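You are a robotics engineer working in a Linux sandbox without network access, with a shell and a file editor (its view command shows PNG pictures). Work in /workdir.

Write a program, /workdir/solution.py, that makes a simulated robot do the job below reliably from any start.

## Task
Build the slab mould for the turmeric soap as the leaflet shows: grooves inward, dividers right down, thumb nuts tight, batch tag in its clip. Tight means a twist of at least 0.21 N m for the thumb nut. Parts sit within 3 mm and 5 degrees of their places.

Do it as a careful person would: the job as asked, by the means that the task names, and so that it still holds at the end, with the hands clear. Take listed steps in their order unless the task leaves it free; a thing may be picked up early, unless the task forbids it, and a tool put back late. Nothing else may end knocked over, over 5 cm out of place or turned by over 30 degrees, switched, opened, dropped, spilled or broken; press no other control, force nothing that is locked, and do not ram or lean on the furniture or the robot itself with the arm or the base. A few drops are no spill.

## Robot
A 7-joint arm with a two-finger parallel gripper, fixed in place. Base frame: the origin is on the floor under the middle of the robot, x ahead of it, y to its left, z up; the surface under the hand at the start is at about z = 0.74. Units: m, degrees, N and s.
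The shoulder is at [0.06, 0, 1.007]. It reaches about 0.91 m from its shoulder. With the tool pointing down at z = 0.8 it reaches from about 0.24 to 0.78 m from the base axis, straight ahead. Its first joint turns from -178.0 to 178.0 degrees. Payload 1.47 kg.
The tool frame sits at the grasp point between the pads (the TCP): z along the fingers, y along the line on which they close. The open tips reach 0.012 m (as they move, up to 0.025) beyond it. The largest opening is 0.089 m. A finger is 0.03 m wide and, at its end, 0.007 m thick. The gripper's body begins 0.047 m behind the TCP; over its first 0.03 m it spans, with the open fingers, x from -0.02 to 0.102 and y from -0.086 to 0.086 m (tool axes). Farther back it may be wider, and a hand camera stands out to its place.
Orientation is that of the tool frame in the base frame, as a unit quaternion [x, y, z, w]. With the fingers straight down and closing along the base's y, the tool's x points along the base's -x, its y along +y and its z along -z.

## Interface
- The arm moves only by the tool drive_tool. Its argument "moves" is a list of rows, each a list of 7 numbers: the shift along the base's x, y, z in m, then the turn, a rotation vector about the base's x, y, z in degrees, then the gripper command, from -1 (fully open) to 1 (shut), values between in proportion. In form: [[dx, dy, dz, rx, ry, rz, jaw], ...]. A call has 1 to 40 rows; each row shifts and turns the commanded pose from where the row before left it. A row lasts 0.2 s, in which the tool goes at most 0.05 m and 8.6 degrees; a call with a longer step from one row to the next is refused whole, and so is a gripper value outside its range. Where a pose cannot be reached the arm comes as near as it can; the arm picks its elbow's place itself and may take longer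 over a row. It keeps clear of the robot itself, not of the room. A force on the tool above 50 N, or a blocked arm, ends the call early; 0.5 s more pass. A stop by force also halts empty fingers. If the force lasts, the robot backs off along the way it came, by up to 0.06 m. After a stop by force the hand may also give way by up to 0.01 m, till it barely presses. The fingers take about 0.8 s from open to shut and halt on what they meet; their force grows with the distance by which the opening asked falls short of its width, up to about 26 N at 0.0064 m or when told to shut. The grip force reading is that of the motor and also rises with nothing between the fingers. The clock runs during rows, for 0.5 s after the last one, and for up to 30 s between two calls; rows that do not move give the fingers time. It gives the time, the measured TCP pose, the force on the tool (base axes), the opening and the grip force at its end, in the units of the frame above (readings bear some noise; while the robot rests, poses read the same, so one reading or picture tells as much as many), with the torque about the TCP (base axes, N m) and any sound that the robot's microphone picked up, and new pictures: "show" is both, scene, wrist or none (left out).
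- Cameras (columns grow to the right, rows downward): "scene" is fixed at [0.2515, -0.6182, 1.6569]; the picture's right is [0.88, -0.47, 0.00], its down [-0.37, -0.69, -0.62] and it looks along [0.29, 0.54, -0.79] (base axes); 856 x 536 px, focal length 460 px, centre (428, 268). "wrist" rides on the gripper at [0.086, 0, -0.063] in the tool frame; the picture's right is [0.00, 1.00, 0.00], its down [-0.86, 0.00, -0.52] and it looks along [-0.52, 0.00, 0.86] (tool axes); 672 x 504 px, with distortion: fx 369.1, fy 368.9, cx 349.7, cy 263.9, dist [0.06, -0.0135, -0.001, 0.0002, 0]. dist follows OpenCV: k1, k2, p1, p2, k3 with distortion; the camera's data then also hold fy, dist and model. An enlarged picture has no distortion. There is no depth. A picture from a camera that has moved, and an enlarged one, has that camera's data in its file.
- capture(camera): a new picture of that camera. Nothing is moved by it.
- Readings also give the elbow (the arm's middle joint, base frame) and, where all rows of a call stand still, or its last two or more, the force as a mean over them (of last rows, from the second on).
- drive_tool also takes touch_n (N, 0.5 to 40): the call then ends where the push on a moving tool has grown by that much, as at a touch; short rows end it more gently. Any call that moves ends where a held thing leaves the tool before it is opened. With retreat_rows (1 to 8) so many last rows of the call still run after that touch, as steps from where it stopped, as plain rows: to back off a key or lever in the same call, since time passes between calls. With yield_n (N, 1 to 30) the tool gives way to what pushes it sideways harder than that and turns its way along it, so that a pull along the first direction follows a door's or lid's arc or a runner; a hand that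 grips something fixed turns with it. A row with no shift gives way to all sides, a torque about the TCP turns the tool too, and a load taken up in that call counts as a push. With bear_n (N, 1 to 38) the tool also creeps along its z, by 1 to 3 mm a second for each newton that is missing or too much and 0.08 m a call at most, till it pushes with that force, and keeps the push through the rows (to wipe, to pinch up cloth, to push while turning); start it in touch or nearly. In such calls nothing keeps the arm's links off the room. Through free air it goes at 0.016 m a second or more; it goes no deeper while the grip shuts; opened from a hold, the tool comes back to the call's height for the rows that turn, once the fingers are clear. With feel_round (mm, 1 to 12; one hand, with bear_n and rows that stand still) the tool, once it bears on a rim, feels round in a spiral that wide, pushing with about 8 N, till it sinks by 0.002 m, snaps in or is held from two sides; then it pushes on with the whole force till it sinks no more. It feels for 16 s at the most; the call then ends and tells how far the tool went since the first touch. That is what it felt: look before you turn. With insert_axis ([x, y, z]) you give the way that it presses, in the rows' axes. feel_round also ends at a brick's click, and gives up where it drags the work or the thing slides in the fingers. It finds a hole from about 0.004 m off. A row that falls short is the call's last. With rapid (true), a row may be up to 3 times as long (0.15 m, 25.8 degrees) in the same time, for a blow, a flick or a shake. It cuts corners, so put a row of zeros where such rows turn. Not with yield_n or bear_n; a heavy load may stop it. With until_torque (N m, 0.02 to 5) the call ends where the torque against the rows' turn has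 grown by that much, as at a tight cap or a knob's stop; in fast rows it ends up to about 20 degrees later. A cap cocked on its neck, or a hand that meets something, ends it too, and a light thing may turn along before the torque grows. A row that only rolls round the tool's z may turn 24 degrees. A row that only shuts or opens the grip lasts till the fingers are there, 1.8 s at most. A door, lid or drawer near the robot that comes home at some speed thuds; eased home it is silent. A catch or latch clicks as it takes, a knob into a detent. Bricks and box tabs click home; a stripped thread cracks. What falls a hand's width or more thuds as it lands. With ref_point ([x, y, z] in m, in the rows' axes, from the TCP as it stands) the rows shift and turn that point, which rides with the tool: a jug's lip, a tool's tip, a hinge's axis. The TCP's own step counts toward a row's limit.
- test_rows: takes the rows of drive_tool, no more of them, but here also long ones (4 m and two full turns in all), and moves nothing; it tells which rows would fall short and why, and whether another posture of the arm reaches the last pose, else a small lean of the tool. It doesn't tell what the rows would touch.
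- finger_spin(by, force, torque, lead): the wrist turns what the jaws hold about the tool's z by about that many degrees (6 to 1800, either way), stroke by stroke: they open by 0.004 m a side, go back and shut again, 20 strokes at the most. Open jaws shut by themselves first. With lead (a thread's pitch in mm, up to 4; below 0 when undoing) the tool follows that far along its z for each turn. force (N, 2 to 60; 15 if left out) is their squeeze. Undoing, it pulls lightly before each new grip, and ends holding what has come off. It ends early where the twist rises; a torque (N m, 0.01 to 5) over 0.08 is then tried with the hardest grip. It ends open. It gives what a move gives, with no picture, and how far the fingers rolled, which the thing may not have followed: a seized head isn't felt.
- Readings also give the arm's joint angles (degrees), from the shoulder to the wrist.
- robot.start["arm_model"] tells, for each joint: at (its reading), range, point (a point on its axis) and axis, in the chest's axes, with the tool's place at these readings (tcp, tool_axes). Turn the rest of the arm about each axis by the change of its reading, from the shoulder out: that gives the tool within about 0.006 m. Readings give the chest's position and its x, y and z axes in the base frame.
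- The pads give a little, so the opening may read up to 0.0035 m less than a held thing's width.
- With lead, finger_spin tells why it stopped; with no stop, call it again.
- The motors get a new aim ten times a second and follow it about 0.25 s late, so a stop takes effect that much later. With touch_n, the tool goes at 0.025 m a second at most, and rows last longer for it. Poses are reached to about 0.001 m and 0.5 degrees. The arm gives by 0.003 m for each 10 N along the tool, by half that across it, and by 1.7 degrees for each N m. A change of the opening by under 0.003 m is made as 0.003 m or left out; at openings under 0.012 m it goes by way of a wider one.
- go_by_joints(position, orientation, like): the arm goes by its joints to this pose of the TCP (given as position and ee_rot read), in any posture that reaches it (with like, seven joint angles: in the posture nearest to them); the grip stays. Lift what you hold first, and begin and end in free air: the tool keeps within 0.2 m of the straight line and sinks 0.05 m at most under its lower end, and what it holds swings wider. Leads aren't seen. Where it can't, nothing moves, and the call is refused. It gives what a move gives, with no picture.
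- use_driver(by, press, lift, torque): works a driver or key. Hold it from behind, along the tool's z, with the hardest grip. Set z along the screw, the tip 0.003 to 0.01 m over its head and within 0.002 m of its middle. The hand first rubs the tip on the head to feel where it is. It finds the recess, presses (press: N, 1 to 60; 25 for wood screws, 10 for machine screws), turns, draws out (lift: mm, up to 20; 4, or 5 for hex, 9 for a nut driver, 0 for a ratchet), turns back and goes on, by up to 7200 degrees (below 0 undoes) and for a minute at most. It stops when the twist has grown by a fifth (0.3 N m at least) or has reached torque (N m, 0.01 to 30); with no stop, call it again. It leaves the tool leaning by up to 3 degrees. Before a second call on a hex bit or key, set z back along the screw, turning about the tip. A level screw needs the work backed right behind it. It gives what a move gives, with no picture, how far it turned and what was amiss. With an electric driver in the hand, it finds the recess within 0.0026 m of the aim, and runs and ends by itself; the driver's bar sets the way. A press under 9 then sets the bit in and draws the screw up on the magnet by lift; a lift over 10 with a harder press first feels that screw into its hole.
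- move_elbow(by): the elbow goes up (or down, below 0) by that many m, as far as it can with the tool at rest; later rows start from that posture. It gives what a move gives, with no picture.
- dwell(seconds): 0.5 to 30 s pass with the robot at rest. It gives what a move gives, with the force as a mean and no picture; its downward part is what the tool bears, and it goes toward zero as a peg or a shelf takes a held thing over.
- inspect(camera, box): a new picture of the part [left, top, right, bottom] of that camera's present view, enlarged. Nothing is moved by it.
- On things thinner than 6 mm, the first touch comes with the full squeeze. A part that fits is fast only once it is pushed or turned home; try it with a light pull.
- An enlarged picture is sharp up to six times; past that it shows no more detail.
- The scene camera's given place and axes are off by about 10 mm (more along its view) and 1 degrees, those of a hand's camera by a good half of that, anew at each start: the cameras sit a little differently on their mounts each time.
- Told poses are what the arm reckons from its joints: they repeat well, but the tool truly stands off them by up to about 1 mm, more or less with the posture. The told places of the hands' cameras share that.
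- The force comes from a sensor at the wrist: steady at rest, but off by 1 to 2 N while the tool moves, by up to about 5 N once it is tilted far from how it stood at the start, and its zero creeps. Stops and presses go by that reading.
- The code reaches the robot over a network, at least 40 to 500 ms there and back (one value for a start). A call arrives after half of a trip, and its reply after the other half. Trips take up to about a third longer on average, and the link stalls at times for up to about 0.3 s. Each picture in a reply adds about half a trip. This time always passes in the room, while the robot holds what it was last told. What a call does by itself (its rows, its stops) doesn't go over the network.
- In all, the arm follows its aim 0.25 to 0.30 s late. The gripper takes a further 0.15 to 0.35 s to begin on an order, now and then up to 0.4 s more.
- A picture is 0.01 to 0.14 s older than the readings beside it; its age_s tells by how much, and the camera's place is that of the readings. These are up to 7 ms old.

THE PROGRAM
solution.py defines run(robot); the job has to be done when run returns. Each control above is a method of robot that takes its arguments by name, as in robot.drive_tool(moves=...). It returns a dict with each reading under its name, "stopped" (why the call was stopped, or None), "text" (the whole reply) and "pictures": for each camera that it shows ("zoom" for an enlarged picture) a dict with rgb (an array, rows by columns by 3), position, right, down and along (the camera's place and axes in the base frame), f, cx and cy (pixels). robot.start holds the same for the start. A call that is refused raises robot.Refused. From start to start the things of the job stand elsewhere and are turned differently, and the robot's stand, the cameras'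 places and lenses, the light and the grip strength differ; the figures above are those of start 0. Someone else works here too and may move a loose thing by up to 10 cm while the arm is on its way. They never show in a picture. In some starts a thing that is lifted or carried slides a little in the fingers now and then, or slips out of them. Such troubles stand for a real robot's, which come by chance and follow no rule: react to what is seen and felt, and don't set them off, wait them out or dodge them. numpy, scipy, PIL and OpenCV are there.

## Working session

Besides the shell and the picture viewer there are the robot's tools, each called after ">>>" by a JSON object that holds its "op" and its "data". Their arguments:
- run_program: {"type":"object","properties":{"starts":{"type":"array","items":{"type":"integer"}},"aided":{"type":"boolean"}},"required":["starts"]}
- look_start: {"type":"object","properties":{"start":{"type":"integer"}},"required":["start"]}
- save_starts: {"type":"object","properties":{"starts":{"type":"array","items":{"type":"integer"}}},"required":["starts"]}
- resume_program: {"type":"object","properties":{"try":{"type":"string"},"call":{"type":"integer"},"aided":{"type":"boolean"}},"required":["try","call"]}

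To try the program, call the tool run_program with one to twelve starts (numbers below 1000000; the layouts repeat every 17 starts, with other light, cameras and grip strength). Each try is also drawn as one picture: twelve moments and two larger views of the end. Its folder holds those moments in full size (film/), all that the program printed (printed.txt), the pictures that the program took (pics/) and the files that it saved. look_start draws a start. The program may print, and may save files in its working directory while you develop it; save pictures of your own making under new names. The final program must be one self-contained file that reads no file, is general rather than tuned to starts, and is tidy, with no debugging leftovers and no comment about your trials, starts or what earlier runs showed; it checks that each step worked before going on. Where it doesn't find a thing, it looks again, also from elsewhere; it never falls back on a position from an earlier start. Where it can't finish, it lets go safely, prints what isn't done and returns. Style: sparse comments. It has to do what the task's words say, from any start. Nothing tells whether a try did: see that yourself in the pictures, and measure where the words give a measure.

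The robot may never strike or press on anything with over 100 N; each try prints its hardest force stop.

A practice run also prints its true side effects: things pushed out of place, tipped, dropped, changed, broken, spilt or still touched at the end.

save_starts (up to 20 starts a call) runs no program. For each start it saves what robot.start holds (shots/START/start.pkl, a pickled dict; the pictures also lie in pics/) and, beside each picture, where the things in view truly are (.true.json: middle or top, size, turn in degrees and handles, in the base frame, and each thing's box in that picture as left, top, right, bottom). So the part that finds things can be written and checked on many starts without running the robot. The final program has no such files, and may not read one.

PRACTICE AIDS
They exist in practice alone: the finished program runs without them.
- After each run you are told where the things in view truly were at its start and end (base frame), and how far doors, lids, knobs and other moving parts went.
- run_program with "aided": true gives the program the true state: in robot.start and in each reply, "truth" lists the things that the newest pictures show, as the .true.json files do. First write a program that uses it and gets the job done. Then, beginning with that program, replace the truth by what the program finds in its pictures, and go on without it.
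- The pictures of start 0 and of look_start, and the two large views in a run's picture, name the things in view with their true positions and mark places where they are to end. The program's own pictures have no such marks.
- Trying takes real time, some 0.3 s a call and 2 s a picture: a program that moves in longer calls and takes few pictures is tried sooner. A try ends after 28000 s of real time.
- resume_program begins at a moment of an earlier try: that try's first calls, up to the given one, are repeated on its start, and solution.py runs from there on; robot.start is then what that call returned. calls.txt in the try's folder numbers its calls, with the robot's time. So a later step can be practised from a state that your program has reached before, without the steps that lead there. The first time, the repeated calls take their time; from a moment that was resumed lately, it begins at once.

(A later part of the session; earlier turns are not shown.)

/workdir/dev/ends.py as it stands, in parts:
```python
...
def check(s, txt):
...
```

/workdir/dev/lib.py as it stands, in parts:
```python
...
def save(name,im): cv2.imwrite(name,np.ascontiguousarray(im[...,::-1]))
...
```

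View /tmp/ends041.png

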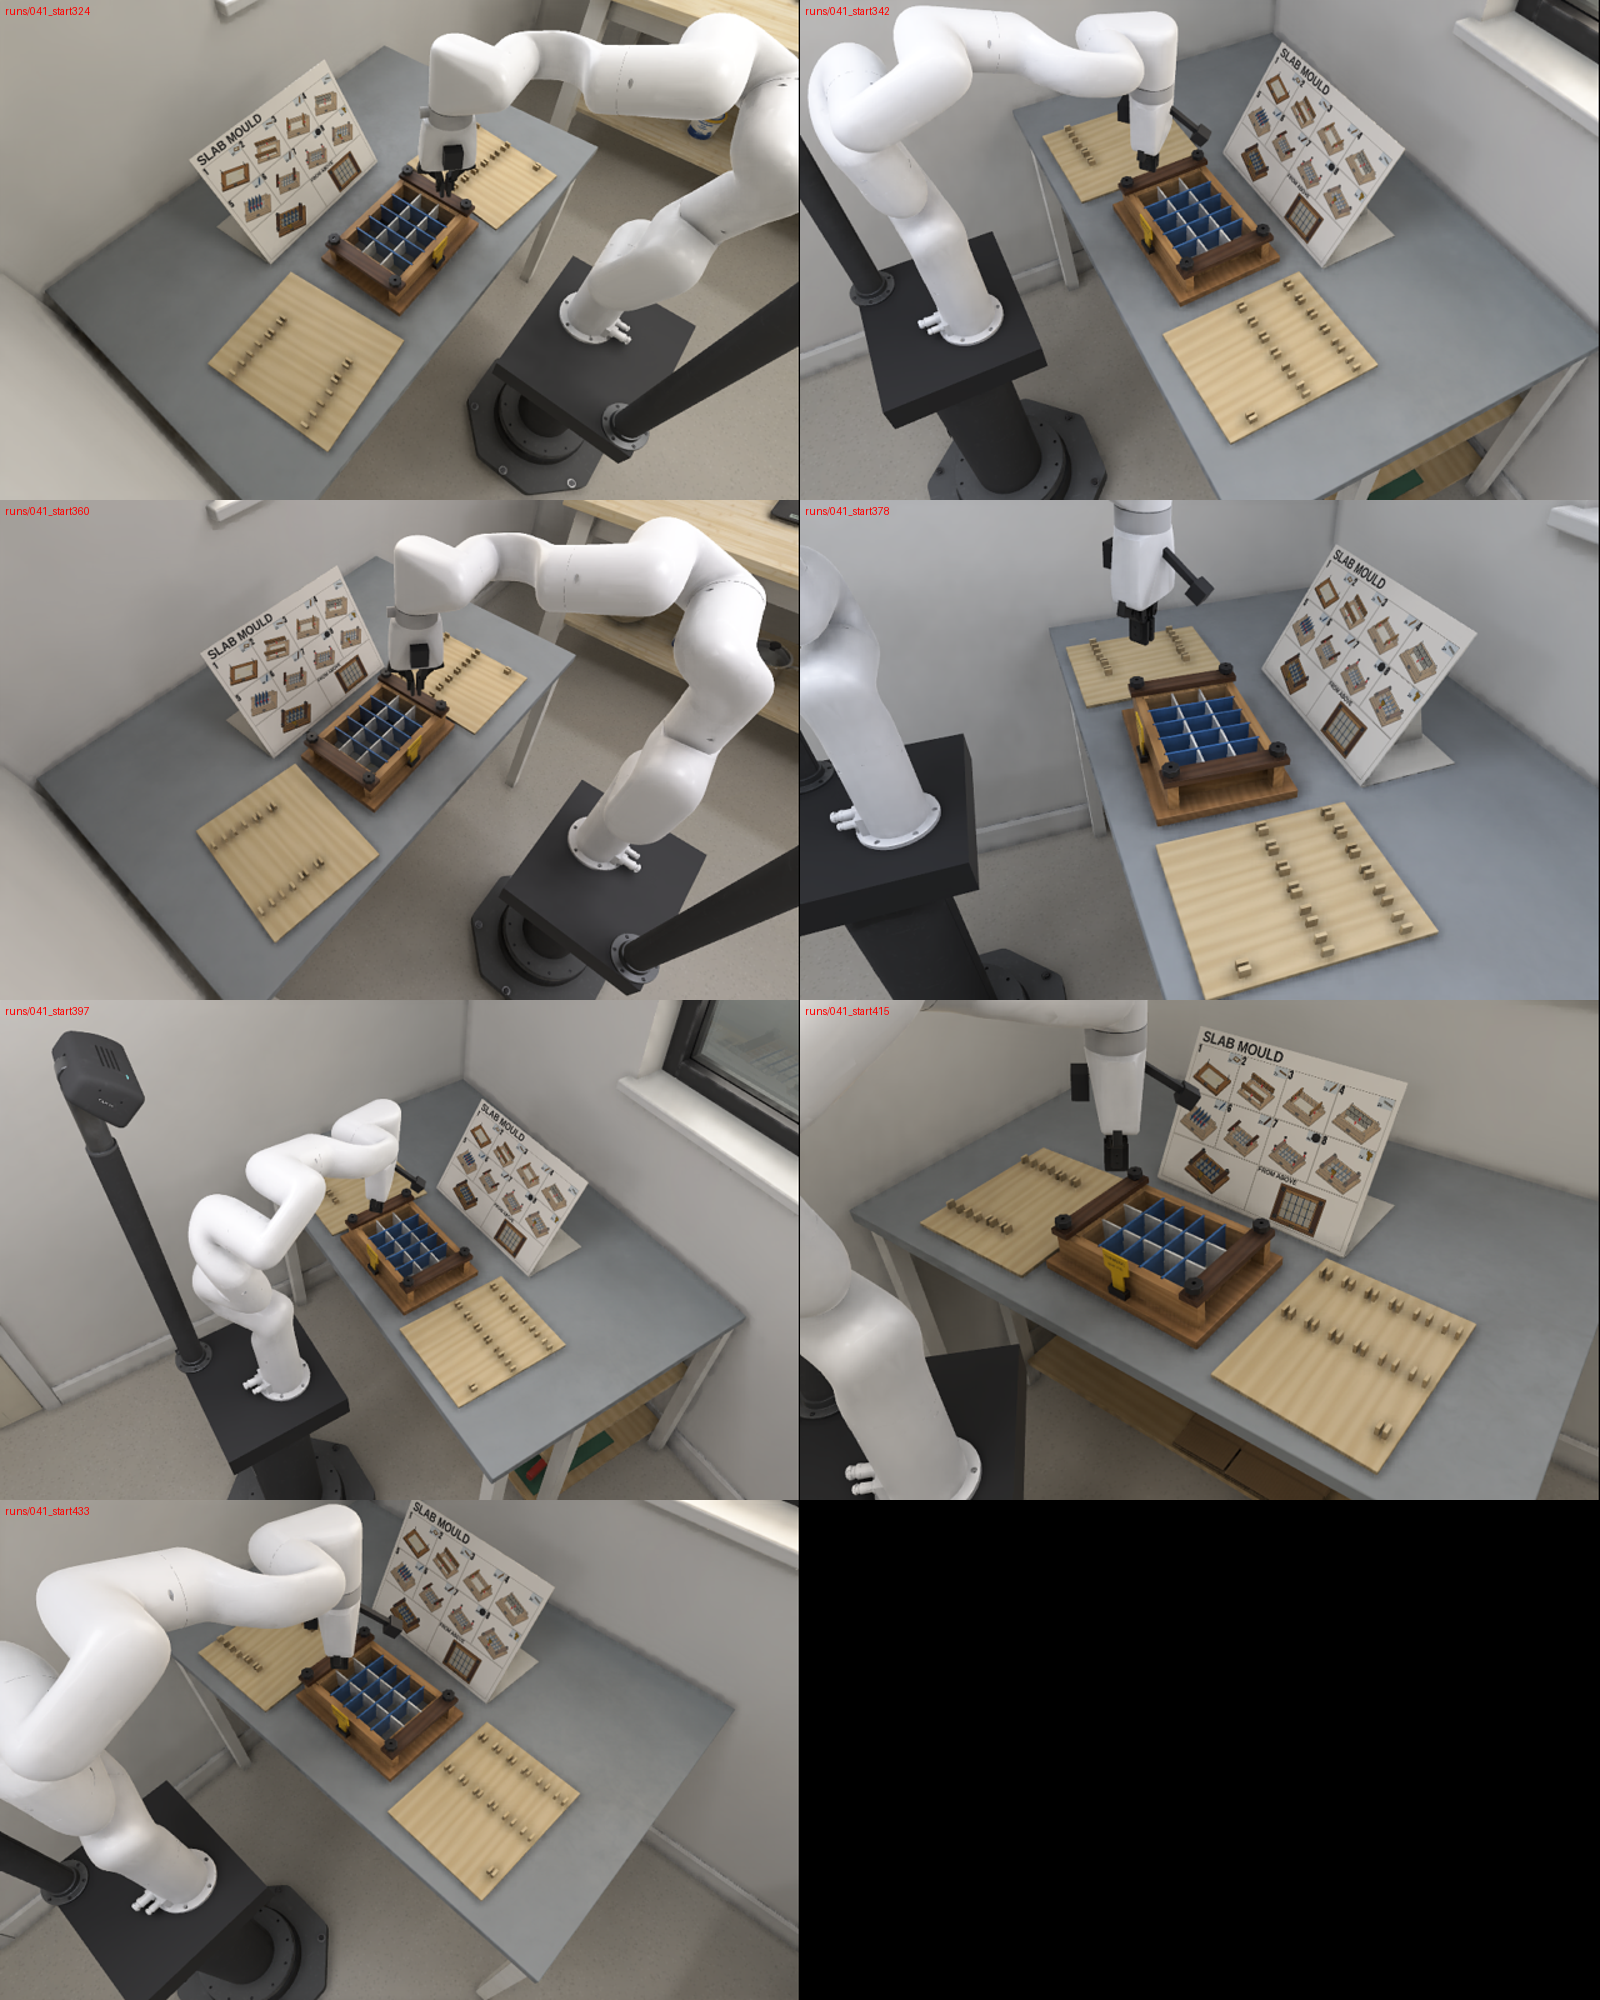

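>>> {"op": "run_program", "data": {"starts": [451,470,488,506,524,542,560,77777,123461,900013]}}

```text
start 451: the program ran to its end; ended at 1876 s after 608 calls; force stops 0; side effects: none; picture: runs/042_start451/film.png
truly, at the start (base frame, m): mould base middle [0.572, -0.05, 0.786], turned -88.0 degrees; short mould wall middle [0.657, -0.445, 0.773], turned 1.0 degrees; long divider middle [0.585, 0.294, 0.773], turned 0.0 degrees; clamp bar middle [0.522, 0.208, 0.754], turned 81.0 degrees; long mould wall middle [0.585, 0.388, 0.773], turned 180.0 degrees; long mould wall middle [0.585, 0.338, 0.773], turned 180.0 degrees; long divider middle [0.585, 0.256, 0.773], turned 0.0 degrees; clamp bar middle [0.599, 0.492, 0.746], turned 105.0 degrees; short mould wall middle [0.657, -0.491, 0.773], turned 1.0 degrees; cross divider middle [0.653, -0.278, 0.773], turned 1.0 degrees; cross divider middle [0.654, -0.319, 0.773], turned 1.0 degrees; cross divider middle [0.655, -0.36, 0.773], turned 1.0 degrees; batch tag middle [0.492, -0.494, 0.789], turned 1.0 degrees; cross divider middle [0.656, -0.401, 0.773], turned 1.0 degrees; thumb nut middle [0.518, -0.281, 0.756], turned -89.0 degrees; thumb nut middle [0.398, -0.292, 0.748], turned -107.0 degrees
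truly, at the end (base frame, m): mould base middle [0.571, -0.05, 0.786], turned -88.0 degrees; short mould wall middle [0.569, 0.063, 0.785], turned -179.0 degrees; long divider middle [0.599, -0.05, 0.785], turned -88.0 degrees; clamp bar middle [0.575, -0.185, 0.816], turned 92.0 degrees; long mould wall middle [0.484, -0.053, 0.785], turned -88.0 degrees; long mould wall middle [0.66, -0.049, 0.785], turned 92.0 degrees; long divider middle [0.545, -0.051, 0.785], turned -88.0 degrees; clamp bar middle [0.568, 0.083, 0.816], turned 92.0 degrees; short mould wall middle [0.575, -0.165, 0.785], turned 2.0 degrees; cross divider middle [0.572, -0.029, 0.785], turned 2.0 degrees; cross divider middle [0.573, -0.073, 0.785], turned 1.0 degrees; cross divider middle [0.574, -0.117, 0.785], turned 2.0 degrees; batch tag middle [0.462, -0.054, 0.801], turned -88.0 degrees; cross divider middle [0.571, 0.015, 0.785], turned 2.0 degrees; thumb nut middle [0.479, 0.081, 0.83], turned -58.0 degrees; thumb nut middle [0.655, 0.086, 0.83], turned -116.0 degrees
The mould is built, its nuts are tight and the tag is in its clip.

start 470: the program ran to its end; ended at 1956 s after 724 calls; force stops 0; side effects: none; picture: runs/042_start470/film.png
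truly, at the start (base frame, m): mould base middle [0.583, 0.11, 0.786], turned -88.0 degrees; short mould wall middle [0.661, -0.284, 0.773], turned -1.0 degrees; long divider middle [0.592, 0.459, 0.773], turned 0.0 degrees; clamp bar middle [0.592, 0.377, 0.754], turned -90.0 degrees; long mould wall middle [0.616, 0.617, 0.749], turned 1.0 degrees; long mould wall middle [0.592, 0.503, 0.773], turned -180.0 degrees; long divider middle [0.592, 0.421, 0.773], turned 0.0 degrees; clamp bar middle [0.593, 0.329, 0.754], turned -90.0 degrees; short mould wall middle [0.66, -0.33, 0.773], turned -1.0 degrees; cross divider middle [0.665, -0.117, 0.773], turned -1.0 degrees; cross divider middle [0.664, -0.158, 0.773], turned -1.0 degrees; cross divider middle [0.663, -0.199, 0.773], turned -1.0 degrees; batch tag middle [0.495, -0.325, 0.789], turned -1.0 degrees; cross divider middle [0.662, -0.24, 0.773], turned -1.0 degrees; thumb nut middle [0.53, -0.113, 0.756], turned -91.0 degrees; thumb nut middle [0.416, -0.132, 0.748], turned -158.0 degrees
truly, at the end (base frame, m): mould base middle [0.583, 0.11, 0.786], turned -88.0 degrees; short mould wall middle [0.586, -0.004, 0.785], turned 2.0 degrees; long divider middle [0.609, 0.11, 0.785], turned 92.0 degrees; clamp bar middle [0.587, -0.024, 0.816], turned -88.0 degrees; long mould wall middle [0.494, 0.106, 0.785], turned -88.0 degrees; long mould wall middle [0.671, 0.113, 0.785], turned 92.0 degrees; long divider middle [0.555, 0.108, 0.785], turned 92.0 degrees; clamp bar middle [0.578, 0.244, 0.816], turned -88.0 degrees; short mould wall middle [0.579, 0.224, 0.785], turned -178.0 degrees; cross divider middle [0.583, 0.088, 0.785], turned 2.0 degrees; cross divider middle [0.582, 0.132, 0.785], turned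 2.0 degrees; cross divider middle [0.584, 0.043, 0.785], turned 2.0 degrees; batch tag middle [0.471, 0.106, 0.801], turned 92.0 degrees; cross divider middle [0.579, 0.175, 0.785], turned 2.0 degrees; thumb nut middle [0.49, 0.241, 0.83], turned -65.0 degrees; thumb nut middle [0.675, -0.021, 0.83], turned -169.0 degrees
The mould is built, its nuts are tight and the tag is in its clip.

start 488: the program ran to its end; ended at 1971 s after 636 calls; force stops 0; side effects: none; picture: runs/042_start488/film.png
truly, at the start (base frame, m): mould base middle [0.547, 0.059, 0.786], turned -87.0 degrees; short mould wall middle [0.602, -0.357, 0.773], turned -1.0 degrees; long divider middle [0.535, 0.394, 0.773], turned 0.0 degrees; clamp bar middle [0.535, 0.312, 0.754], turned -90.0 degrees; long mould wall middle [0.543, 0.578, 0.77], turned 146.0 degrees; long mould wall middle [0.535, 0.438, 0.773], turned -180.0 degrees; long divider middle [0.535, 0.356, 0.773], turned 0.0 degrees; clamp bar middle [0.535, 0.264, 0.754], turned -90.0 degrees; short mould wall middle [0.601, -0.403, 0.773], turned -1.0 degrees; cross divider middle [0.605, -0.19, 0.773], turned -1.0 degrees; cross divider middle [0.604, -0.231, 0.773], turned -1.0 degrees; cross divider middle [0.604, -0.272, 0.773], turned -1.0 degrees; batch tag middle [0.436, -0.4, 0.789], turned -1.0 degrees; cross divider middle [0.603, -0.313, 0.773], turned -1.0 degrees; thumb nut middle [0.442, -0.17, 0.756], turned -127.0 degrees; thumb nut middle [0.424, -0.239, 0.756], turned -91.0 degrees
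truly, at the end (base frame, m): mould base middle [0.546, 0.059, 0.786], turned -86.0 degrees; short mould wall middle [0.554, -0.055, 0.785], turned 3.0 degrees; long divider middle [0.574, 0.06, 0.785], turned 94.0 degrees; clamp bar middle [0.554, -0.075, 0.816], turned -86.0 degrees; long mould wall middle [0.459, 0.053, 0.785], turned -86.0 degrees; long mould wall middle [0.635, 0.064, 0.785], turned 94.0 degrees; long divider middle [0.52, 0.057, 0.785], turned 94.0 degrees; clamp bar middle [0.538, 0.192, 0.816], turned -86.0 degrees; short mould wall middle [0.54, 0.173, 0.785], turned -176.0 degrees; cross divider middle [0.543, 0.125, 0.785], turned 3.0 degrees; cross divider middle [0.546, 0.081, 0.785], turned 4.0 degrees; cross divider middle [0.548, 0.037, 0.785], turned 3.0 degrees; batch tag middle [0.436, 0.051, 0.801], turned 93.0 degrees; cross divider middle [0.551, -0.007, 0.785], turned 4.0 degrees; thumb nut middle [0.642, -0.07, 0.83], turned -104.0 degrees; thumb nut middle [0.467, -0.081, 0.83], turned -60.0 degrees
The mould is built, its nuts are tight and the tag is in its clip.

start 506: the program ran to its end; ended at 1879 s after 633 calls; force stops 0; side effects: none; picture: runs/042_start506/film.png
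truly, at the start (base frame, m): mould base middle [0.492, 0.157, 0.786], turned -87.0 degrees; short mould wall middle [0.561, -0.238, 0.773], turned 3.0 degrees; long divider middle [0.494, 0.515, 0.773], turned 4.0 degrees; clamp bar middle [0.501, 0.434, 0.754], turned -86.0 degrees; long mould wall middle [0.487, 0.609, 0.773], turned -176.0 degrees; long mould wall middle [0.491, 0.559, 0.773], turned -176.0 degrees; long divider middle [0.497, 0.478, 0.773], turned 4.0 degrees; clamp bar middle [0.504, 0.386, 0.754], turned -86.0 degrees; short mould wall middle [0.563, -0.284, 0.773], turned 3.0 degrees; cross divider middle [0.552, -0.071, 0.773], turned 3.0 degrees; cross divider middle [0.554, -0.112, 0.773], turned 3.0 degrees; cross divider middle [0.556, -0.153, 0.773], turned 3.0 degrees; batch tag middle [0.398, -0.292, 0.789], turned 3.0 degrees; cross divider middle [0.558, -0.194, 0.773], turned 3.0 degrees; thumb nut middle [0.435, -0.074, 0.756], turned -75.0 degrees; thumb nut middle [0.397, -0.125, 0.756], turned 122.0 degrees
truly, at the end (base frame, m): mould base middle [0.491, 0.155, 0.786], turned -88.0 degrees; short mould wall middle [0.496, 0.041, 0.785], turned 2.0 degrees; long divider middle [0.518, 0.156, 0.785], turned 92.0 degrees; clamp bar middle [0.496, 0.021, 0.816], turned -88.0 degrees; long mould wall middle [0.58, 0.158, 0.785], turned 92.0 degrees; long mould wall middle [0.403, 0.151, 0.785], turned -88.0 degrees; long divider middle [0.464, 0.154, 0.785], turned 92.0 degrees; clamp bar middle [0.486, 0.289, 0.816], turned -88.0 degrees; short mould wall middle [0.487, 0.269, 0.785], turned -178.0 degrees; cross divider middle [0.494, 0.088, 0.785], turned 2.0 degrees; cross divider middle [0.492, 0.133, 0.785], turned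 2.0 degrees; cross divider middle [0.49, 0.177, 0.785], turned 2.0 degrees; batch tag middle [0.382, 0.151, 0.801], turned 92.0 degrees; cross divider middle [0.488, 0.22, 0.785], turned 2.0 degrees; thumb nut middle [0.398, 0.286, 0.83], turned -16.0 degrees; thumb nut middle [0.584, 0.025, 0.83], turned 117.0 degrees
The mould is built, its nuts are tight and the tag is in its clip.

start 524: the program ran to its end; ended at 1813 s after 639 calls; force stops 0; side effects: none; picture: runs/042_start524/film.png
truly, at the start (base frame, m): mould base middle [0.582, 0.155, 0.786], turned -89.0 degrees; short mould wall middle [0.657, -0.232, 0.773], turned 3.0 degrees; long divider middle [0.592, 0.52, 0.773], turned 0.0 degrees; clamp bar middle [0.592, 0.438, 0.754], turned -90.0 degrees; long mould wall middle [0.592, 0.614, 0.773], turned 180.0 degrees; long mould wall middle [0.592, 0.564, 0.773], turned 180.0 degrees; long divider middle [0.592, 0.482, 0.773], turned 0.0 degrees; clamp bar middle [0.591, 0.39, 0.754], turned -90.0 degrees; short mould wall middle [0.659, -0.278, 0.773], turned 3.0 degrees; cross divider middle [0.648, -0.065, 0.773], turned 3.0 degrees; cross divider middle [0.65, -0.106, 0.773], turned 3.0 degrees; cross divider middle [0.652, -0.147, 0.773], turned 3.0 degrees; batch tag middle [0.494, -0.286, 0.789], turned 3.0 degrees; cross divider middle [0.654, -0.188, 0.773], turned 3.0 degrees; thumb nut middle [0.464, -0.056, 0.756], turned -91.0 degrees; thumb nut middle [0.411, -0.1, 0.748], turned 44.0 degrees
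truly, at the end (base frame, m): mould base middle [0.58, 0.153, 0.786], turned -89.0 degrees; short mould wall middle [0.583, 0.039, 0.785], turned 1.0 degrees; long divider middle [0.608, 0.153, 0.785], turned 91.0 degrees; clamp bar middle [0.583, 0.019, 0.816], turned -89.0 degrees; long mould wall middle [0.492, 0.151, 0.785], turned -89.0 degrees; long mould wall middle [0.669, 0.154, 0.785], turned 91.0 degrees; long divider middle [0.554, 0.152, 0.785], turned 91.0 degrees; clamp bar middle [0.578, 0.287, 0.816], turned -89.0 degrees; short mould wall middle [0.578, 0.267, 0.785], turned -179.0 degrees; cross divider middle [0.582, 0.086, 0.785], turned 1.0 degrees; cross divider middle [0.581, 0.13, 0.785], turned 1.0 degrees; cross divider middle [0.58, 0.175, 0.785], turned 1.0 degrees; batch tag middle [0.471, 0.151, 0.801], turned 92.0 degrees; cross divider middle [0.58, 0.219, 0.785], turned 1.0 degrees; thumb nut middle [0.49, 0.285, 0.83], turned -62.0 degrees; thumb nut middle [0.671, 0.021, 0.83], turned 19.0 degrees
The mould is built, its nuts are tight and the tag is in its clip.

start 542: the program ran to its end; ended at 1835 s after 682 calls; force stops 0; side effects: none; picture: runs/042_start542/film.png
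truly, at the start (base frame, m): mould base middle [0.523, 0.161, 0.786], turned -93.0 degrees; short mould wall middle [0.599, -0.239, 0.773], turned -2.0 degrees; long divider middle [0.542, 0.519, 0.773], turned 0.0 degrees; clamp bar middle [0.542, 0.437, 0.754], turned -90.0 degrees; long mould wall middle [0.543, 0.613, 0.773], turned 180.0 degrees; long mould wall middle [0.542, 0.563, 0.773], turned 180.0 degrees; long divider middle [0.542, 0.481, 0.773], turned 0.0 degrees; clamp bar middle [0.542, 0.389, 0.754], turned -90.0 degrees; short mould wall middle [0.598, -0.285, 0.773], turned -2.0 degrees; cross divider middle [0.605, -0.073, 0.773], turned -2.0 degrees; cross divider middle [0.604, -0.114, 0.773], turned -2.0 degrees; cross divider middle [0.602, -0.155, 0.773], turned -2.0 degrees; batch tag middle [0.433, -0.279, 0.789], turned -2.0 degrees; cross divider middle [0.601, -0.196, 0.773], turned -2.0 degrees; thumb nut middle [0.47, -0.068, 0.756], turned -92.0 degrees; thumb nut middle [0.365, -0.086, 0.748], turned -14.0 degrees
truly, at the end (base frame, m): mould base middle [0.523, 0.16, 0.786], turned -93.0 degrees; short mould wall middle [0.516, 0.046, 0.785], turned -3.0 degrees; long divider middle [0.55, 0.158, 0.785], turned 87.0 degrees; clamp bar middle [0.517, 0.026, 0.816], turned -93.0 degrees; long mould wall middle [0.434, 0.165, 0.785], turned -93.0 degrees; long mould wall middle [0.612, 0.155, 0.785], turned 87.0 degrees; long divider middle [0.496, 0.161, 0.785], turned 87.0 degrees; clamp bar middle [0.531, 0.294, 0.816], turned -94.0 degrees; short mould wall middle [0.53, 0.273, 0.785], turned 177.0 degrees; cross divider middle [0.519, 0.094, 0.785], turned -3.0 degrees; cross divider middle [0.522, 0.137, 0.785],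 turned -3.0 degrees; cross divider middle [0.525, 0.182, 0.785], turned -3.0 degrees; batch tag middle [0.413, 0.165, 0.801], turned 87.0 degrees; cross divider middle [0.527, 0.225, 0.785], turned -3.0 degrees; thumb nut middle [0.442, 0.299, 0.83], turned -70.0 degrees; thumb nut middle [0.604, 0.022, 0.83], turned -25.0 degrees
The mould is built, its nuts are tight and the tag is in its clip.

start 560: the program ran to its end; ended at 2480 s after 920 calls; force stops 0; side effects: none; picture: runs/042_start560/film.png
truly, at the start (base frame, m): mould base middle [0.541, 0.048, 0.786], turned -88.0 degrees; short mould wall middle [0.606, -0.331, 0.773], turned 1.0 degrees; long divider middle [0.536, 0.403, 0.773], turned -5.0 degrees; clamp bar middle [0.528, 0.322, 0.754], turned -95.0 degrees; long mould wall middle [0.56, 0.558, 0.749], turned 175.0 degrees; long mould wall middle [0.54, 0.447, 0.773], turned 175.0 degrees; long divider middle [0.532, 0.365, 0.773], turned -5.0 degrees; clamp bar middle [0.524, 0.274, 0.754], turned -95.0 degrees; short mould wall middle [0.606, -0.377, 0.773], turned 1.0 degrees; cross divider middle [0.604, -0.164, 0.773], turned 1.0 degrees; cross divider middle [0.604, -0.205, 0.773], turned 1.0 degrees; cross divider middle [0.605, -0.246, 0.773], turned 1.0 degrees; batch tag middle [0.441, -0.378, 0.789], turned 1.0 degrees; cross divider middle [0.605, -0.287, 0.773], turned 1.0 degrees; thumb nut middle [0.469, -0.165, 0.756], turned -89.0 degrees; thumb nut middle [0.369, -0.189, 0.748], turned -54.0 degrees
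truly, at the end (base frame, m): mould base middle [0.539, 0.048, 0.786], turned -88.0 degrees; short mould wall middle [0.543, -0.065, 0.785], turned 2.0 degrees; long divider middle [0.567, 0.05, 0.785], turned 92.0 degrees; clamp bar middle [0.544, -0.085, 0.816], turned -88.0 degrees; long mould wall middle [0.45, 0.046, 0.785], turned -88.0 degrees; long mould wall middle [0.628, 0.052, 0.785], turned 92.0 degrees; long divider middle [0.513, 0.048, 0.785], turned 92.0 degrees; clamp bar middle [0.536, 0.182, 0.816], turned -88.0 degrees; short mould wall middle [0.536, 0.163, 0.785], turned -178.0 degrees; cross divider middle [0.538, 0.114, 0.785], turned 2.0 degrees; cross divider middle [0.539, 0.07, 0.785], turned 2.0 degrees; cross divider middle [0.54, 0.027, 0.785], turned 2.0 degrees; batch tag middle [0.43, 0.044, 0.801], turned 92.0 degrees; cross divider middle [0.542, -0.018, 0.785], turned 2.0 degrees; thumb nut middle [0.447, 0.179, 0.83], turned -17.0 degrees; thumb nut middle [0.623, 0.185, 0.83], turned -51.0 degrees
The mould is built, its nuts are tight and the tag is in its clip.

start 77777: the program ran to its end; ended at 2135 s after 690 calls; force stops 0; side effects: none; picture: runs/042_start77777/film.png
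truly, at the start (base frame, m): mould base middle [0.554, -0.002, 0.786], turned -87.0 degrees; short mould wall middle [0.606, -0.394, 0.773], turned 2.0 degrees; long divider middle [0.527, 0.357, 0.773], turned 1.0 degrees; clamp bar middle [0.529, 0.275, 0.754], turned -89.0 degrees; long mould wall middle [0.546, 0.522, 0.77], turned -21.0 degrees; long mould wall middle [0.39, 0.22, 0.773], turned -90.0 degrees; long divider middle [0.528, 0.319, 0.773], turned 1.0 degrees; clamp bar middle [0.53, 0.227, 0.754], turned -89.0 degrees; short mould wall middle [0.608, -0.44, 0.773], turned 2.0 degrees; cross divider middle [0.601, -0.227, 0.773], turned 2.0 degrees; cross divider middle [0.602, -0.268, 0.773], turned 2.0 degrees; cross divider middle [0.604, -0.309, 0.773], turned 2.0 degrees; batch tag middle [0.443, -0.446, 0.789], turned 2.0 degrees; cross divider middle [0.605, -0.35, 0.773], turned 2.0 degrees; thumb nut middle [0.466, -0.232, 0.756], turned -88.0 degrees; thumb nut middle [0.371, -0.262, 0.751], turned 113.0 degrees
truly, at the end (base frame, m): mould base middle [0.553, -0.001, 0.786], turned -88.0 degrees; short mould wall middle [0.559, -0.116, 0.785], turned 2.0 degrees; long divider middle [0.581, 0.0, 0.785], turned -88.0 degrees; clamp bar middle [0.56, -0.135, 0.816], turned -88.0 degrees; long mould wall middle [0.465, -0.005, 0.785], turned -88.0 degrees; long mould wall middle [0.642, 0.003, 0.785], turned 92.0 degrees; long divider middle [0.527, -0.002, 0.785], turned -88.0 degrees; clamp bar middle [0.547, 0.132, 0.816], turned -88.0 degrees; short mould wall middle [0.55, 0.112, 0.785], turned -178.0 degrees; cross divider middle [0.551, 0.065, 0.785], turned 2.0 degrees; cross divider middle [0.553, 0.021, 0.785], turned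 2.0 degrees; cross divider middle [0.555, -0.024, 0.785], turned 2.0 degrees; batch tag middle [0.444, -0.006, 0.801], turned -87.0 degrees; cross divider middle [0.557, -0.067, 0.785], turned 3.0 degrees; thumb nut middle [0.636, 0.136, 0.83], turned -65.0 degrees; thumb nut middle [0.471, -0.139, 0.83], turned 68.0 degrees
The mould is built, its nuts are tight and the tag is in its clip.

start 123461: the program ran to its end; ended at 1698 s after 592 calls; force stops 0; side effects: none; picture: runs/042_start123461/film.png
truly, at the start (base frame, m): mould base middle [0.403, 0.351, 0.786], turned -47.0 degrees; short mould wall middle [0.724, 0.103, 0.773], turned 42.0 degrees; long divider middle [0.17, 0.586, 0.773], turned 45.0 degrees; clamp bar middle [0.228, 0.528, 0.754], turned -45.0 degrees; long mould wall middle [0.077, 0.763, 0.765], turned -123.0 degrees; long mould wall middle [0.139, 0.617, 0.773], turned -135.0 degrees; long divider middle [0.197, 0.559, 0.773], turned 45.0 degrees; clamp bar middle [0.262, 0.494, 0.754], turned -45.0 degrees; short mould wall middle [0.755, 0.068, 0.773], turned 42.0 degrees; cross divider middle [0.613, 0.227, 0.773], turned 42.0 degrees; cross divider middle [0.64, 0.197, 0.773], turned 42.0 degrees; cross divider middle [0.668, 0.166, 0.773], turned 42.0 degrees; batch tag middle [0.631, -0.041, 0.789], turned 42.0 degrees; cross divider middle [0.695, 0.135, 0.773], turned 42.0 degrees; thumb nut middle [0.512, 0.138, 0.756], turned -48.0 degrees; thumb nut middle [0.534, 0.089, 0.756], turned 115.0 degrees
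truly, at the end (base frame, m): mould base middle [0.403, 0.35, 0.786], turned -47.0 degrees; short mould wall middle [0.481, 0.268, 0.785], turned 43.0 degrees; long divider middle [0.423, 0.369, 0.785], turned 133.0 degrees; clamp bar middle [0.495, 0.253, 0.816], turned -47.0 degrees; long mould wall middle [0.467, 0.411, 0.785], turned 133.0 degrees; long mould wall middle [0.339, 0.289, 0.785], turned -47.0 degrees; long divider middle [0.383, 0.332, 0.785], turned 133.0 degrees; clamp bar middle [0.311, 0.448, 0.816], turned -47.0 degrees; short mould wall middle [0.325, 0.434, 0.785], turned -137.0 degrees; cross divider middle [0.358, 0.399, 0.785], turned 43.0 degrees; cross divider middle [0.388, 0.367, 0.785], turned 44.0 degrees; cross divider middle [0.418, 0.335, 0.785], turned 44.0 degrees; batch tag middle [0.323, 0.275, 0.801], turned 133.0 degrees; cross divider middle [0.449, 0.302, 0.785], turned 43.0 degrees; thumb nut middle [0.375, 0.508, 0.83], turned -22.0 degrees; thumb nut middle [0.559, 0.313, 0.83], turned 113.0 degrees
The mould is built, its nuts are tight and the tag is in its clip.

start 900013: the program ran to its end; ended at 2054 s after 712 calls; force stops 0; side effects: none; picture: runs/042_start900013/film.png
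truly, at the start (base frame, m): mould base middle [0.541, 0.048, 0.786], turned -88.0 degrees; short mould wall middle [0.606, -0.331, 0.773], turned 1.0 degrees; long divider middle [0.536, 0.403, 0.773], turned -5.0 degrees; clamp bar middle [0.528, 0.322, 0.754], turned -95.0 degrees; long mould wall middle [0.56, 0.558, 0.749], turned 175.0 degrees; long mould wall middle [0.54, 0.447, 0.773], turned 175.0 degrees; long divider middle [0.532, 0.365, 0.773], turned -5.0 degrees; clamp bar middle [0.524, 0.274, 0.754], turned -95.0 degrees; short mould wall middle [0.606, -0.377, 0.773], turned 1.0 degrees; cross divider middle [0.604, -0.164, 0.773], turned 1.0 degrees; cross divider middle [0.604, -0.205, 0.773], turned 1.0 degrees; cross divider middle [0.605, -0.246, 0.773], turned 1.0 degrees; batch tag middle [0.441, -0.378, 0.789], turned 1.0 degrees; cross divider middle [0.605, -0.287, 0.773], turned 1.0 degrees; thumb nut middle [0.469, -0.165, 0.756], turned -89.0 degrees; thumb nut middle [0.369, -0.189, 0.748], turned -54.0 degrees
truly, at the end (base frame, m): mould base middle [0.54, 0.048, 0.786], turned -88.0 degrees; short mould wall middle [0.545, -0.065, 0.785], turned 2.0 degrees; long divider middle [0.569, 0.05, 0.785], turned 92.0 degrees; clamp bar middle [0.545, -0.085, 0.816], turned -88.0 degrees; long mould wall middle [0.452, 0.046, 0.785], turned -88.0 degrees; long mould wall middle [0.629, 0.052, 0.785], turned 92.0 degrees; long divider middle [0.515, 0.048, 0.785], turned 92.0 degrees; clamp bar middle [0.536, 0.183, 0.816], turned -88.0 degrees; short mould wall middle [0.538, 0.163, 0.785], turned -178.0 degrees; cross divider middle [0.54, 0.115, 0.785], turned 2.0 degrees; cross divider middle [0.541, 0.071, 0.785], turned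 2.0 degrees; cross divider middle [0.542, 0.027, 0.785], turned 2.0 degrees; batch tag middle [0.431, 0.044, 0.801], turned 92.0 degrees; cross divider middle [0.544, -0.017, 0.785], turned 2.0 degrees; thumb nut middle [0.448, 0.18, 0.83], turned -16.0 degrees; thumb nut middle [0.457, -0.088, 0.83], turned -73.0 degrees
The mould is built, its nuts are tight and the tag is in its clip.
```

```bash
cd /workdir && cat > dev/ends2.py <<'EOF'
from ends import check
E={
451:"B .571 -.05 .786 -88;S .569 .063 .785 -179;D .599 -.05 .785 -88;R .575 -.185 .816 92;L .484 -.053 .785 -88;L .66 -.049 .785 92;D .545 -.051 .785 -88;R .568 .083 .816 92;S .575 -.165 .785 2;C .572 -.029 .785 2;C .573 -.073 .785 1;C .574 -.117 .785 2;T .462 -.054 .801 -88;C .571 .015 .785 2;N .479 .081 .83 0;N .655 .086 .83 0",
470:"B .583 .11 .786 -88;S .586 -.004 .785 2;D .609 .11 .785 92;R .587 -.024 .816 -88;L .494 .106 .785 -88;L .671 .113 .785 92;D .555 .108 .785 92;R .578 .244 .816 -88;S .579 .224 .785 -178;C .583 .088 .785 2;C .582 .132 .785 2;C .584 .043 .785 2;T .471 .106 .801 92;C .579 .175 .785 2;N .49 .241 .83 0;N .675 -.021 .83 0",
488:"B .546 .059 .786 -86;S .554 -.055 .785 3;D .574 .06 .785 94;R .554 -.075 .816 -86;L .459 .053 .785 -86;L .635 .064 .785 94;D .52 .057 .785 94;R .538 .192 .816 -86;S .54 .173 .785 -176;C .543 .125 .785 3;C .546 .081 .785 4;C .548 .037 .785 3;T .436 .051 .801 93;C .551 -.007 .785 4;N .642 -.07 .83 0;N .467 -.081 .83 0",
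506:"B .491 .155 .786 -88;S .496 .041 .785 2;D .518 .156 .785 92;R .496 .021 .816 -88;L .58 .158 .785 92;L .403 .151 .785 -88;D .464 .154 .785 92;R .486 .289 .816 -88;S .487 .269 .785 -178;C .494 .088 .785 2;C .492 .133 .785 2;C .49 .177 .785 2;T .382 .151 .801 92;C .488 .22 .785 2;N .398 .286 .83 0;N .584 .025 .83 0",
524:"B .58 .153 .786 -89;S .583 .039 .785 1;D .608 .153 .785 91;R .583 .019 .816 -89;L .492 .151 .785 -89;L .669 .154 .785 91;D .554 .152 .785 91;R .578 .287 .816 -89;S .578 .267 .785 -179;C .582 .086 .785 1;C .581 .13 .785 1;C .58 .175 .785 1;T .471 .151 .801 92;C .58 .219 .785 1;N .49 .285 .83 0;N .671 .021 .83 0",
542:"B .523 .16 .786 -93;S .516 .046 .785 -3;D .55 .158 .785 87;R .517 .026 .816 -93;L .434 .165 .785 -93;L .612 .155 .785 87;D .496 .161 .785 87;R .531 .294 .816 -94;S .53 .273 .785 177;C .519 .094 .785 -3;C .522 .137 .785 -3;C .525 .182 .785 -3;T .413 .165 .801 87;C .527 .225 .785 -3;N .442 .299 .83 0;N .604 .022 .83 0",
560:"B .539 .048 .786 -88;S .543 -.065 .785 2;D .567 .05 .785 92;R .544 -.085 .816 -88;L .45 .046 .785 -88;L .628 .052 .785 92;D .513 .048 .785 92;R .536 .182 .816 -88;S .536 .163 .785 -178;C .538 .114 .785 2;C .539 .07 .785 2;C .54 .027 .785 2;T .43 .044 .801 92;C .542 -.018 .785 2;N .447 .179 .83 0;N .623 .185 .83 0",
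77777:"B .553 -.001 .786 -88;S .559 -.116 .785 2;D .581 0 .785 -88;R .56 -.135 .816 -88;L .465 -.005 .785 -88;L .642 .003 .785 92;D .527 -.002 .785 -88;R .547 .132 .816 -88;S .55 .112 .785 -178;C .551 .065 .785 2;C .553 .021 .785 2;C .555 -.024 .785 2;T .444 -.006 .801 -87;C .557 -.067 .785 3;N .636 .136 .83 0;N .471 -.139 .83 0",
123461:"B .403 .35 .786 -47;S .481 .268 .785 43;D .423 .369 .785 133;R .495 .253 .816 -47;L .467 .411 .785 133;L .339 .289 .785 -47;D .383 .332 .785 133;R .311 .448 .816 -47;S .325 .434 .785 -137;C .358 .399 .785 43;C .388 .367 .785 44;C .418 .335 .785 44;T .323 .275 .801 133;C .449 .302 .785 43;N .375 .508 .83 0;N .559 .313 .83 0",
900013:"B .54 .048 .786 -88;S .545 -.065 .785 2;D .569 .05 .785 92;R .545 -.085 .816 -88;L .452 .046 .785 -88;L .629 .052 .785 92;D .515 .048 .785 92;R .536 .183 .816 -88;S .538 .163 .785 -178;C .54 .115 .785 2;C .541 .071 .785 2;C .542 .027 .785 2;T .431 .044 .801 92;C .544 -.017 .785 2;N .448 .18 .83 0;N .457 -.088 .83 0",
}
for s,t in E.items(): check(s,t)
EOF
(cd dev && python ends2.py)
python - <<'EOF'
from PIL import Image, ImageDraw
import glob
ds=sorted(glob.glob('runs/042_start*'))
W=Image.new('RGB',(1920,1600))
for i,d in enumerate(ds):
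    im=Image.open(sorted(glob.glob(d+'/film/*.png'))[-1]).convert('RGB'); ImageDraw.Draw(im).text((5,5),d,fill=(255,0,0))
    W.paste(im,((i%3)*640,(i//3)*400))
W.save('/tmp/ends042.png')
for d in sorted(glob.glob('runs/04[012]_start*')):
    L=[l.split() for l in open(d+'/calls.txt')]
    sp=[(int(l[0]),float(l[1])) for l in L if l[3]=='finger_spin' and l[0].isdigit()]
    print(d, 'first spin',sp[0],'last spin',sp[-1],'end',L[-1][:2], 'after', int(L[-1][0])-sp[-1][0], 'nuts', sp[-1][0]-sp[0][0])
EOF
ls runs/042_start560/pics | head -8; cat runs/042_start560/pics/$(ls runs/042_start560/pics | grep zoom.json | head -1); cat dev/mont.py | head -30
```

```text
451 15 parts; worst offset 2.5 mm, worst turn 1 deg
470 15 parts; worst offset 2.1 mm, worst turn 0 deg
488 15 parts; worst offset 2.3 mm, worst turn 1 deg
506 15 parts; worst offset 1.3 mm, worst turn 0 deg
524 15 parts; worst offset 1.3 mm, worst turn 1 deg
542 15 parts; worst offset 1.3 mm, worst turn 1 deg
560 15 parts; worst offset 1.7 mm, worst turn 0 deg
77777 15 parts; worst offset 2.3 mm, worst turn 1 deg
123461 15 parts; worst offset 1.4 mm, worst turn 1 deg
900013 15 parts; worst offset 2.5 mm, worst turn 0 deg
runs/040_start306 first spin (484, 916.3) last spin (587, 1681.2) end ['631', '1756.2'] after 44 nuts 103
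runs/040_start311 first spin (509, 1072.5) last spin (619, 1884.7) end ['663', '1970.9'] after 44 nuts 110
runs/040_start316 first spin (453, 852.3) last spin (561, 1632.8) end ['606', '1711.0'] after 45 nuts 108
runs/041_start324 first spin (459, 910.1) last spin (575, 1742.6) end ['617', '1819.4'] after 42 nuts 116
runs/041_start342 first spin (494, 945.1) last spin (724, 1975.8) end ['765', '2047.6'] after 41 nuts 230
runs/041_start360 first spin (628, 1393.9) last spin (730, 2191.0) end ['772', '2276.7'] after 42 nuts 102
runs/041_start378 first spin (492, 953.1) last spin (599, 1743.7) end ['670', '1873.1'] after 71 nuts 107
runs/041_start397 first spin (452, 859.5) last spin (557, 1654.0) end ['601', '1729.1'] after 44 nuts 105
runs/041_start415 first spin (436, 814.1) last spin (546, 1614.6) end ['589', '1688.2'] after 43 nuts 110
runs/041_start433 first spin (440, 911.5) last spin (546, 1715.1) end ['588', '1792.9'] after 42 nuts 106
runs/042_start123461 first spin (439, 831.7) last spin (548, 1620.5) end ['592', '1697.5'] after 44 nuts 109
runs/042_start451 first spin (434, 924.6) last spin (566, 1795.8) end ['608', '1875.7'] after 42 nuts 132
runs/042_start470 first spin (529, 1016.2) last spin (681, 1879.8) end ['724', '1956.2'] after 43 nuts 152
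runs/042_start488 first spin (485, 1054.8) last spin (594, 1883.0) end ['636', '1970.4'] after 42 nuts 109
runs/042_start506 first spin (480, 979.0) last spin (591, 1798.6) end ['633', '1879.3'] after 42 nuts 111
runs/042_start524 first spin (437, 843.3) last spin (544, 1646.8) end ['637', '1812.9'] after 93 nuts 107
runs/042_start542 first spin (488, 922.1) last spin (601, 1699.5) end ['679', '1834.5'] after 78 nuts 113
runs/042_start560 first spin (615, 1273.0) last spin (813, 2274.8) end ['917', '2480.3'] after 104 nuts 198
runs/042_start77777 first spin (458, 1034.9) last spin (617, 1984.2) end ['690', '2134.6'] after 73 nuts 159
runs/042_start900013 first spin (503, 1054.2) last spin (637, 1910.5) end ['711', '2053.7'] after 74 nuts 134
000_scene.json
000_scene.png
000_wrist.json
000_wrist.png
009_zoom.json
009_zoom.png
013_zoom.json
013_zoom.png
{"position": [0.4255, -0.2565, 1.2547], "right": [-0.5756, -0.8177, -0.0007], "down": [-0.8081, 0.569, -0.1527], "along": [0.1252, -0.0873, -0.9883], "f": 379.0, "cx": 348.9, "cy": 263.7, "age_s": 0.036}import sys
from PIL import Image, ImageDraw
out=sys.argv[1]; nc=int(sys.argv[2]); sc=float(sys.argv[3]); fs=sys.argv[4:]
ims=[Image.open(f).convert('RGB') for f in fs]
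ims=[i.resize((int(i.width*sc),int(i.height*sc)),Image.LANCZOS) if sc!=1 else i for i in ims]
w=max(i.width for i in ims); h=max(i.height for i in ims)
W=Image.new('RGB',(w*nc,h*((len(ims)+nc-1)//nc)))
for k,i in enumerate(ims):
    ImageDraw.Draw(i).text((3,3),'/'.join(fs[k].split('/')[-1:]),fill=(255,0,255))
    W.paste(i,(w*(k%nc),h*(k//nc)))
W.save(out)
```

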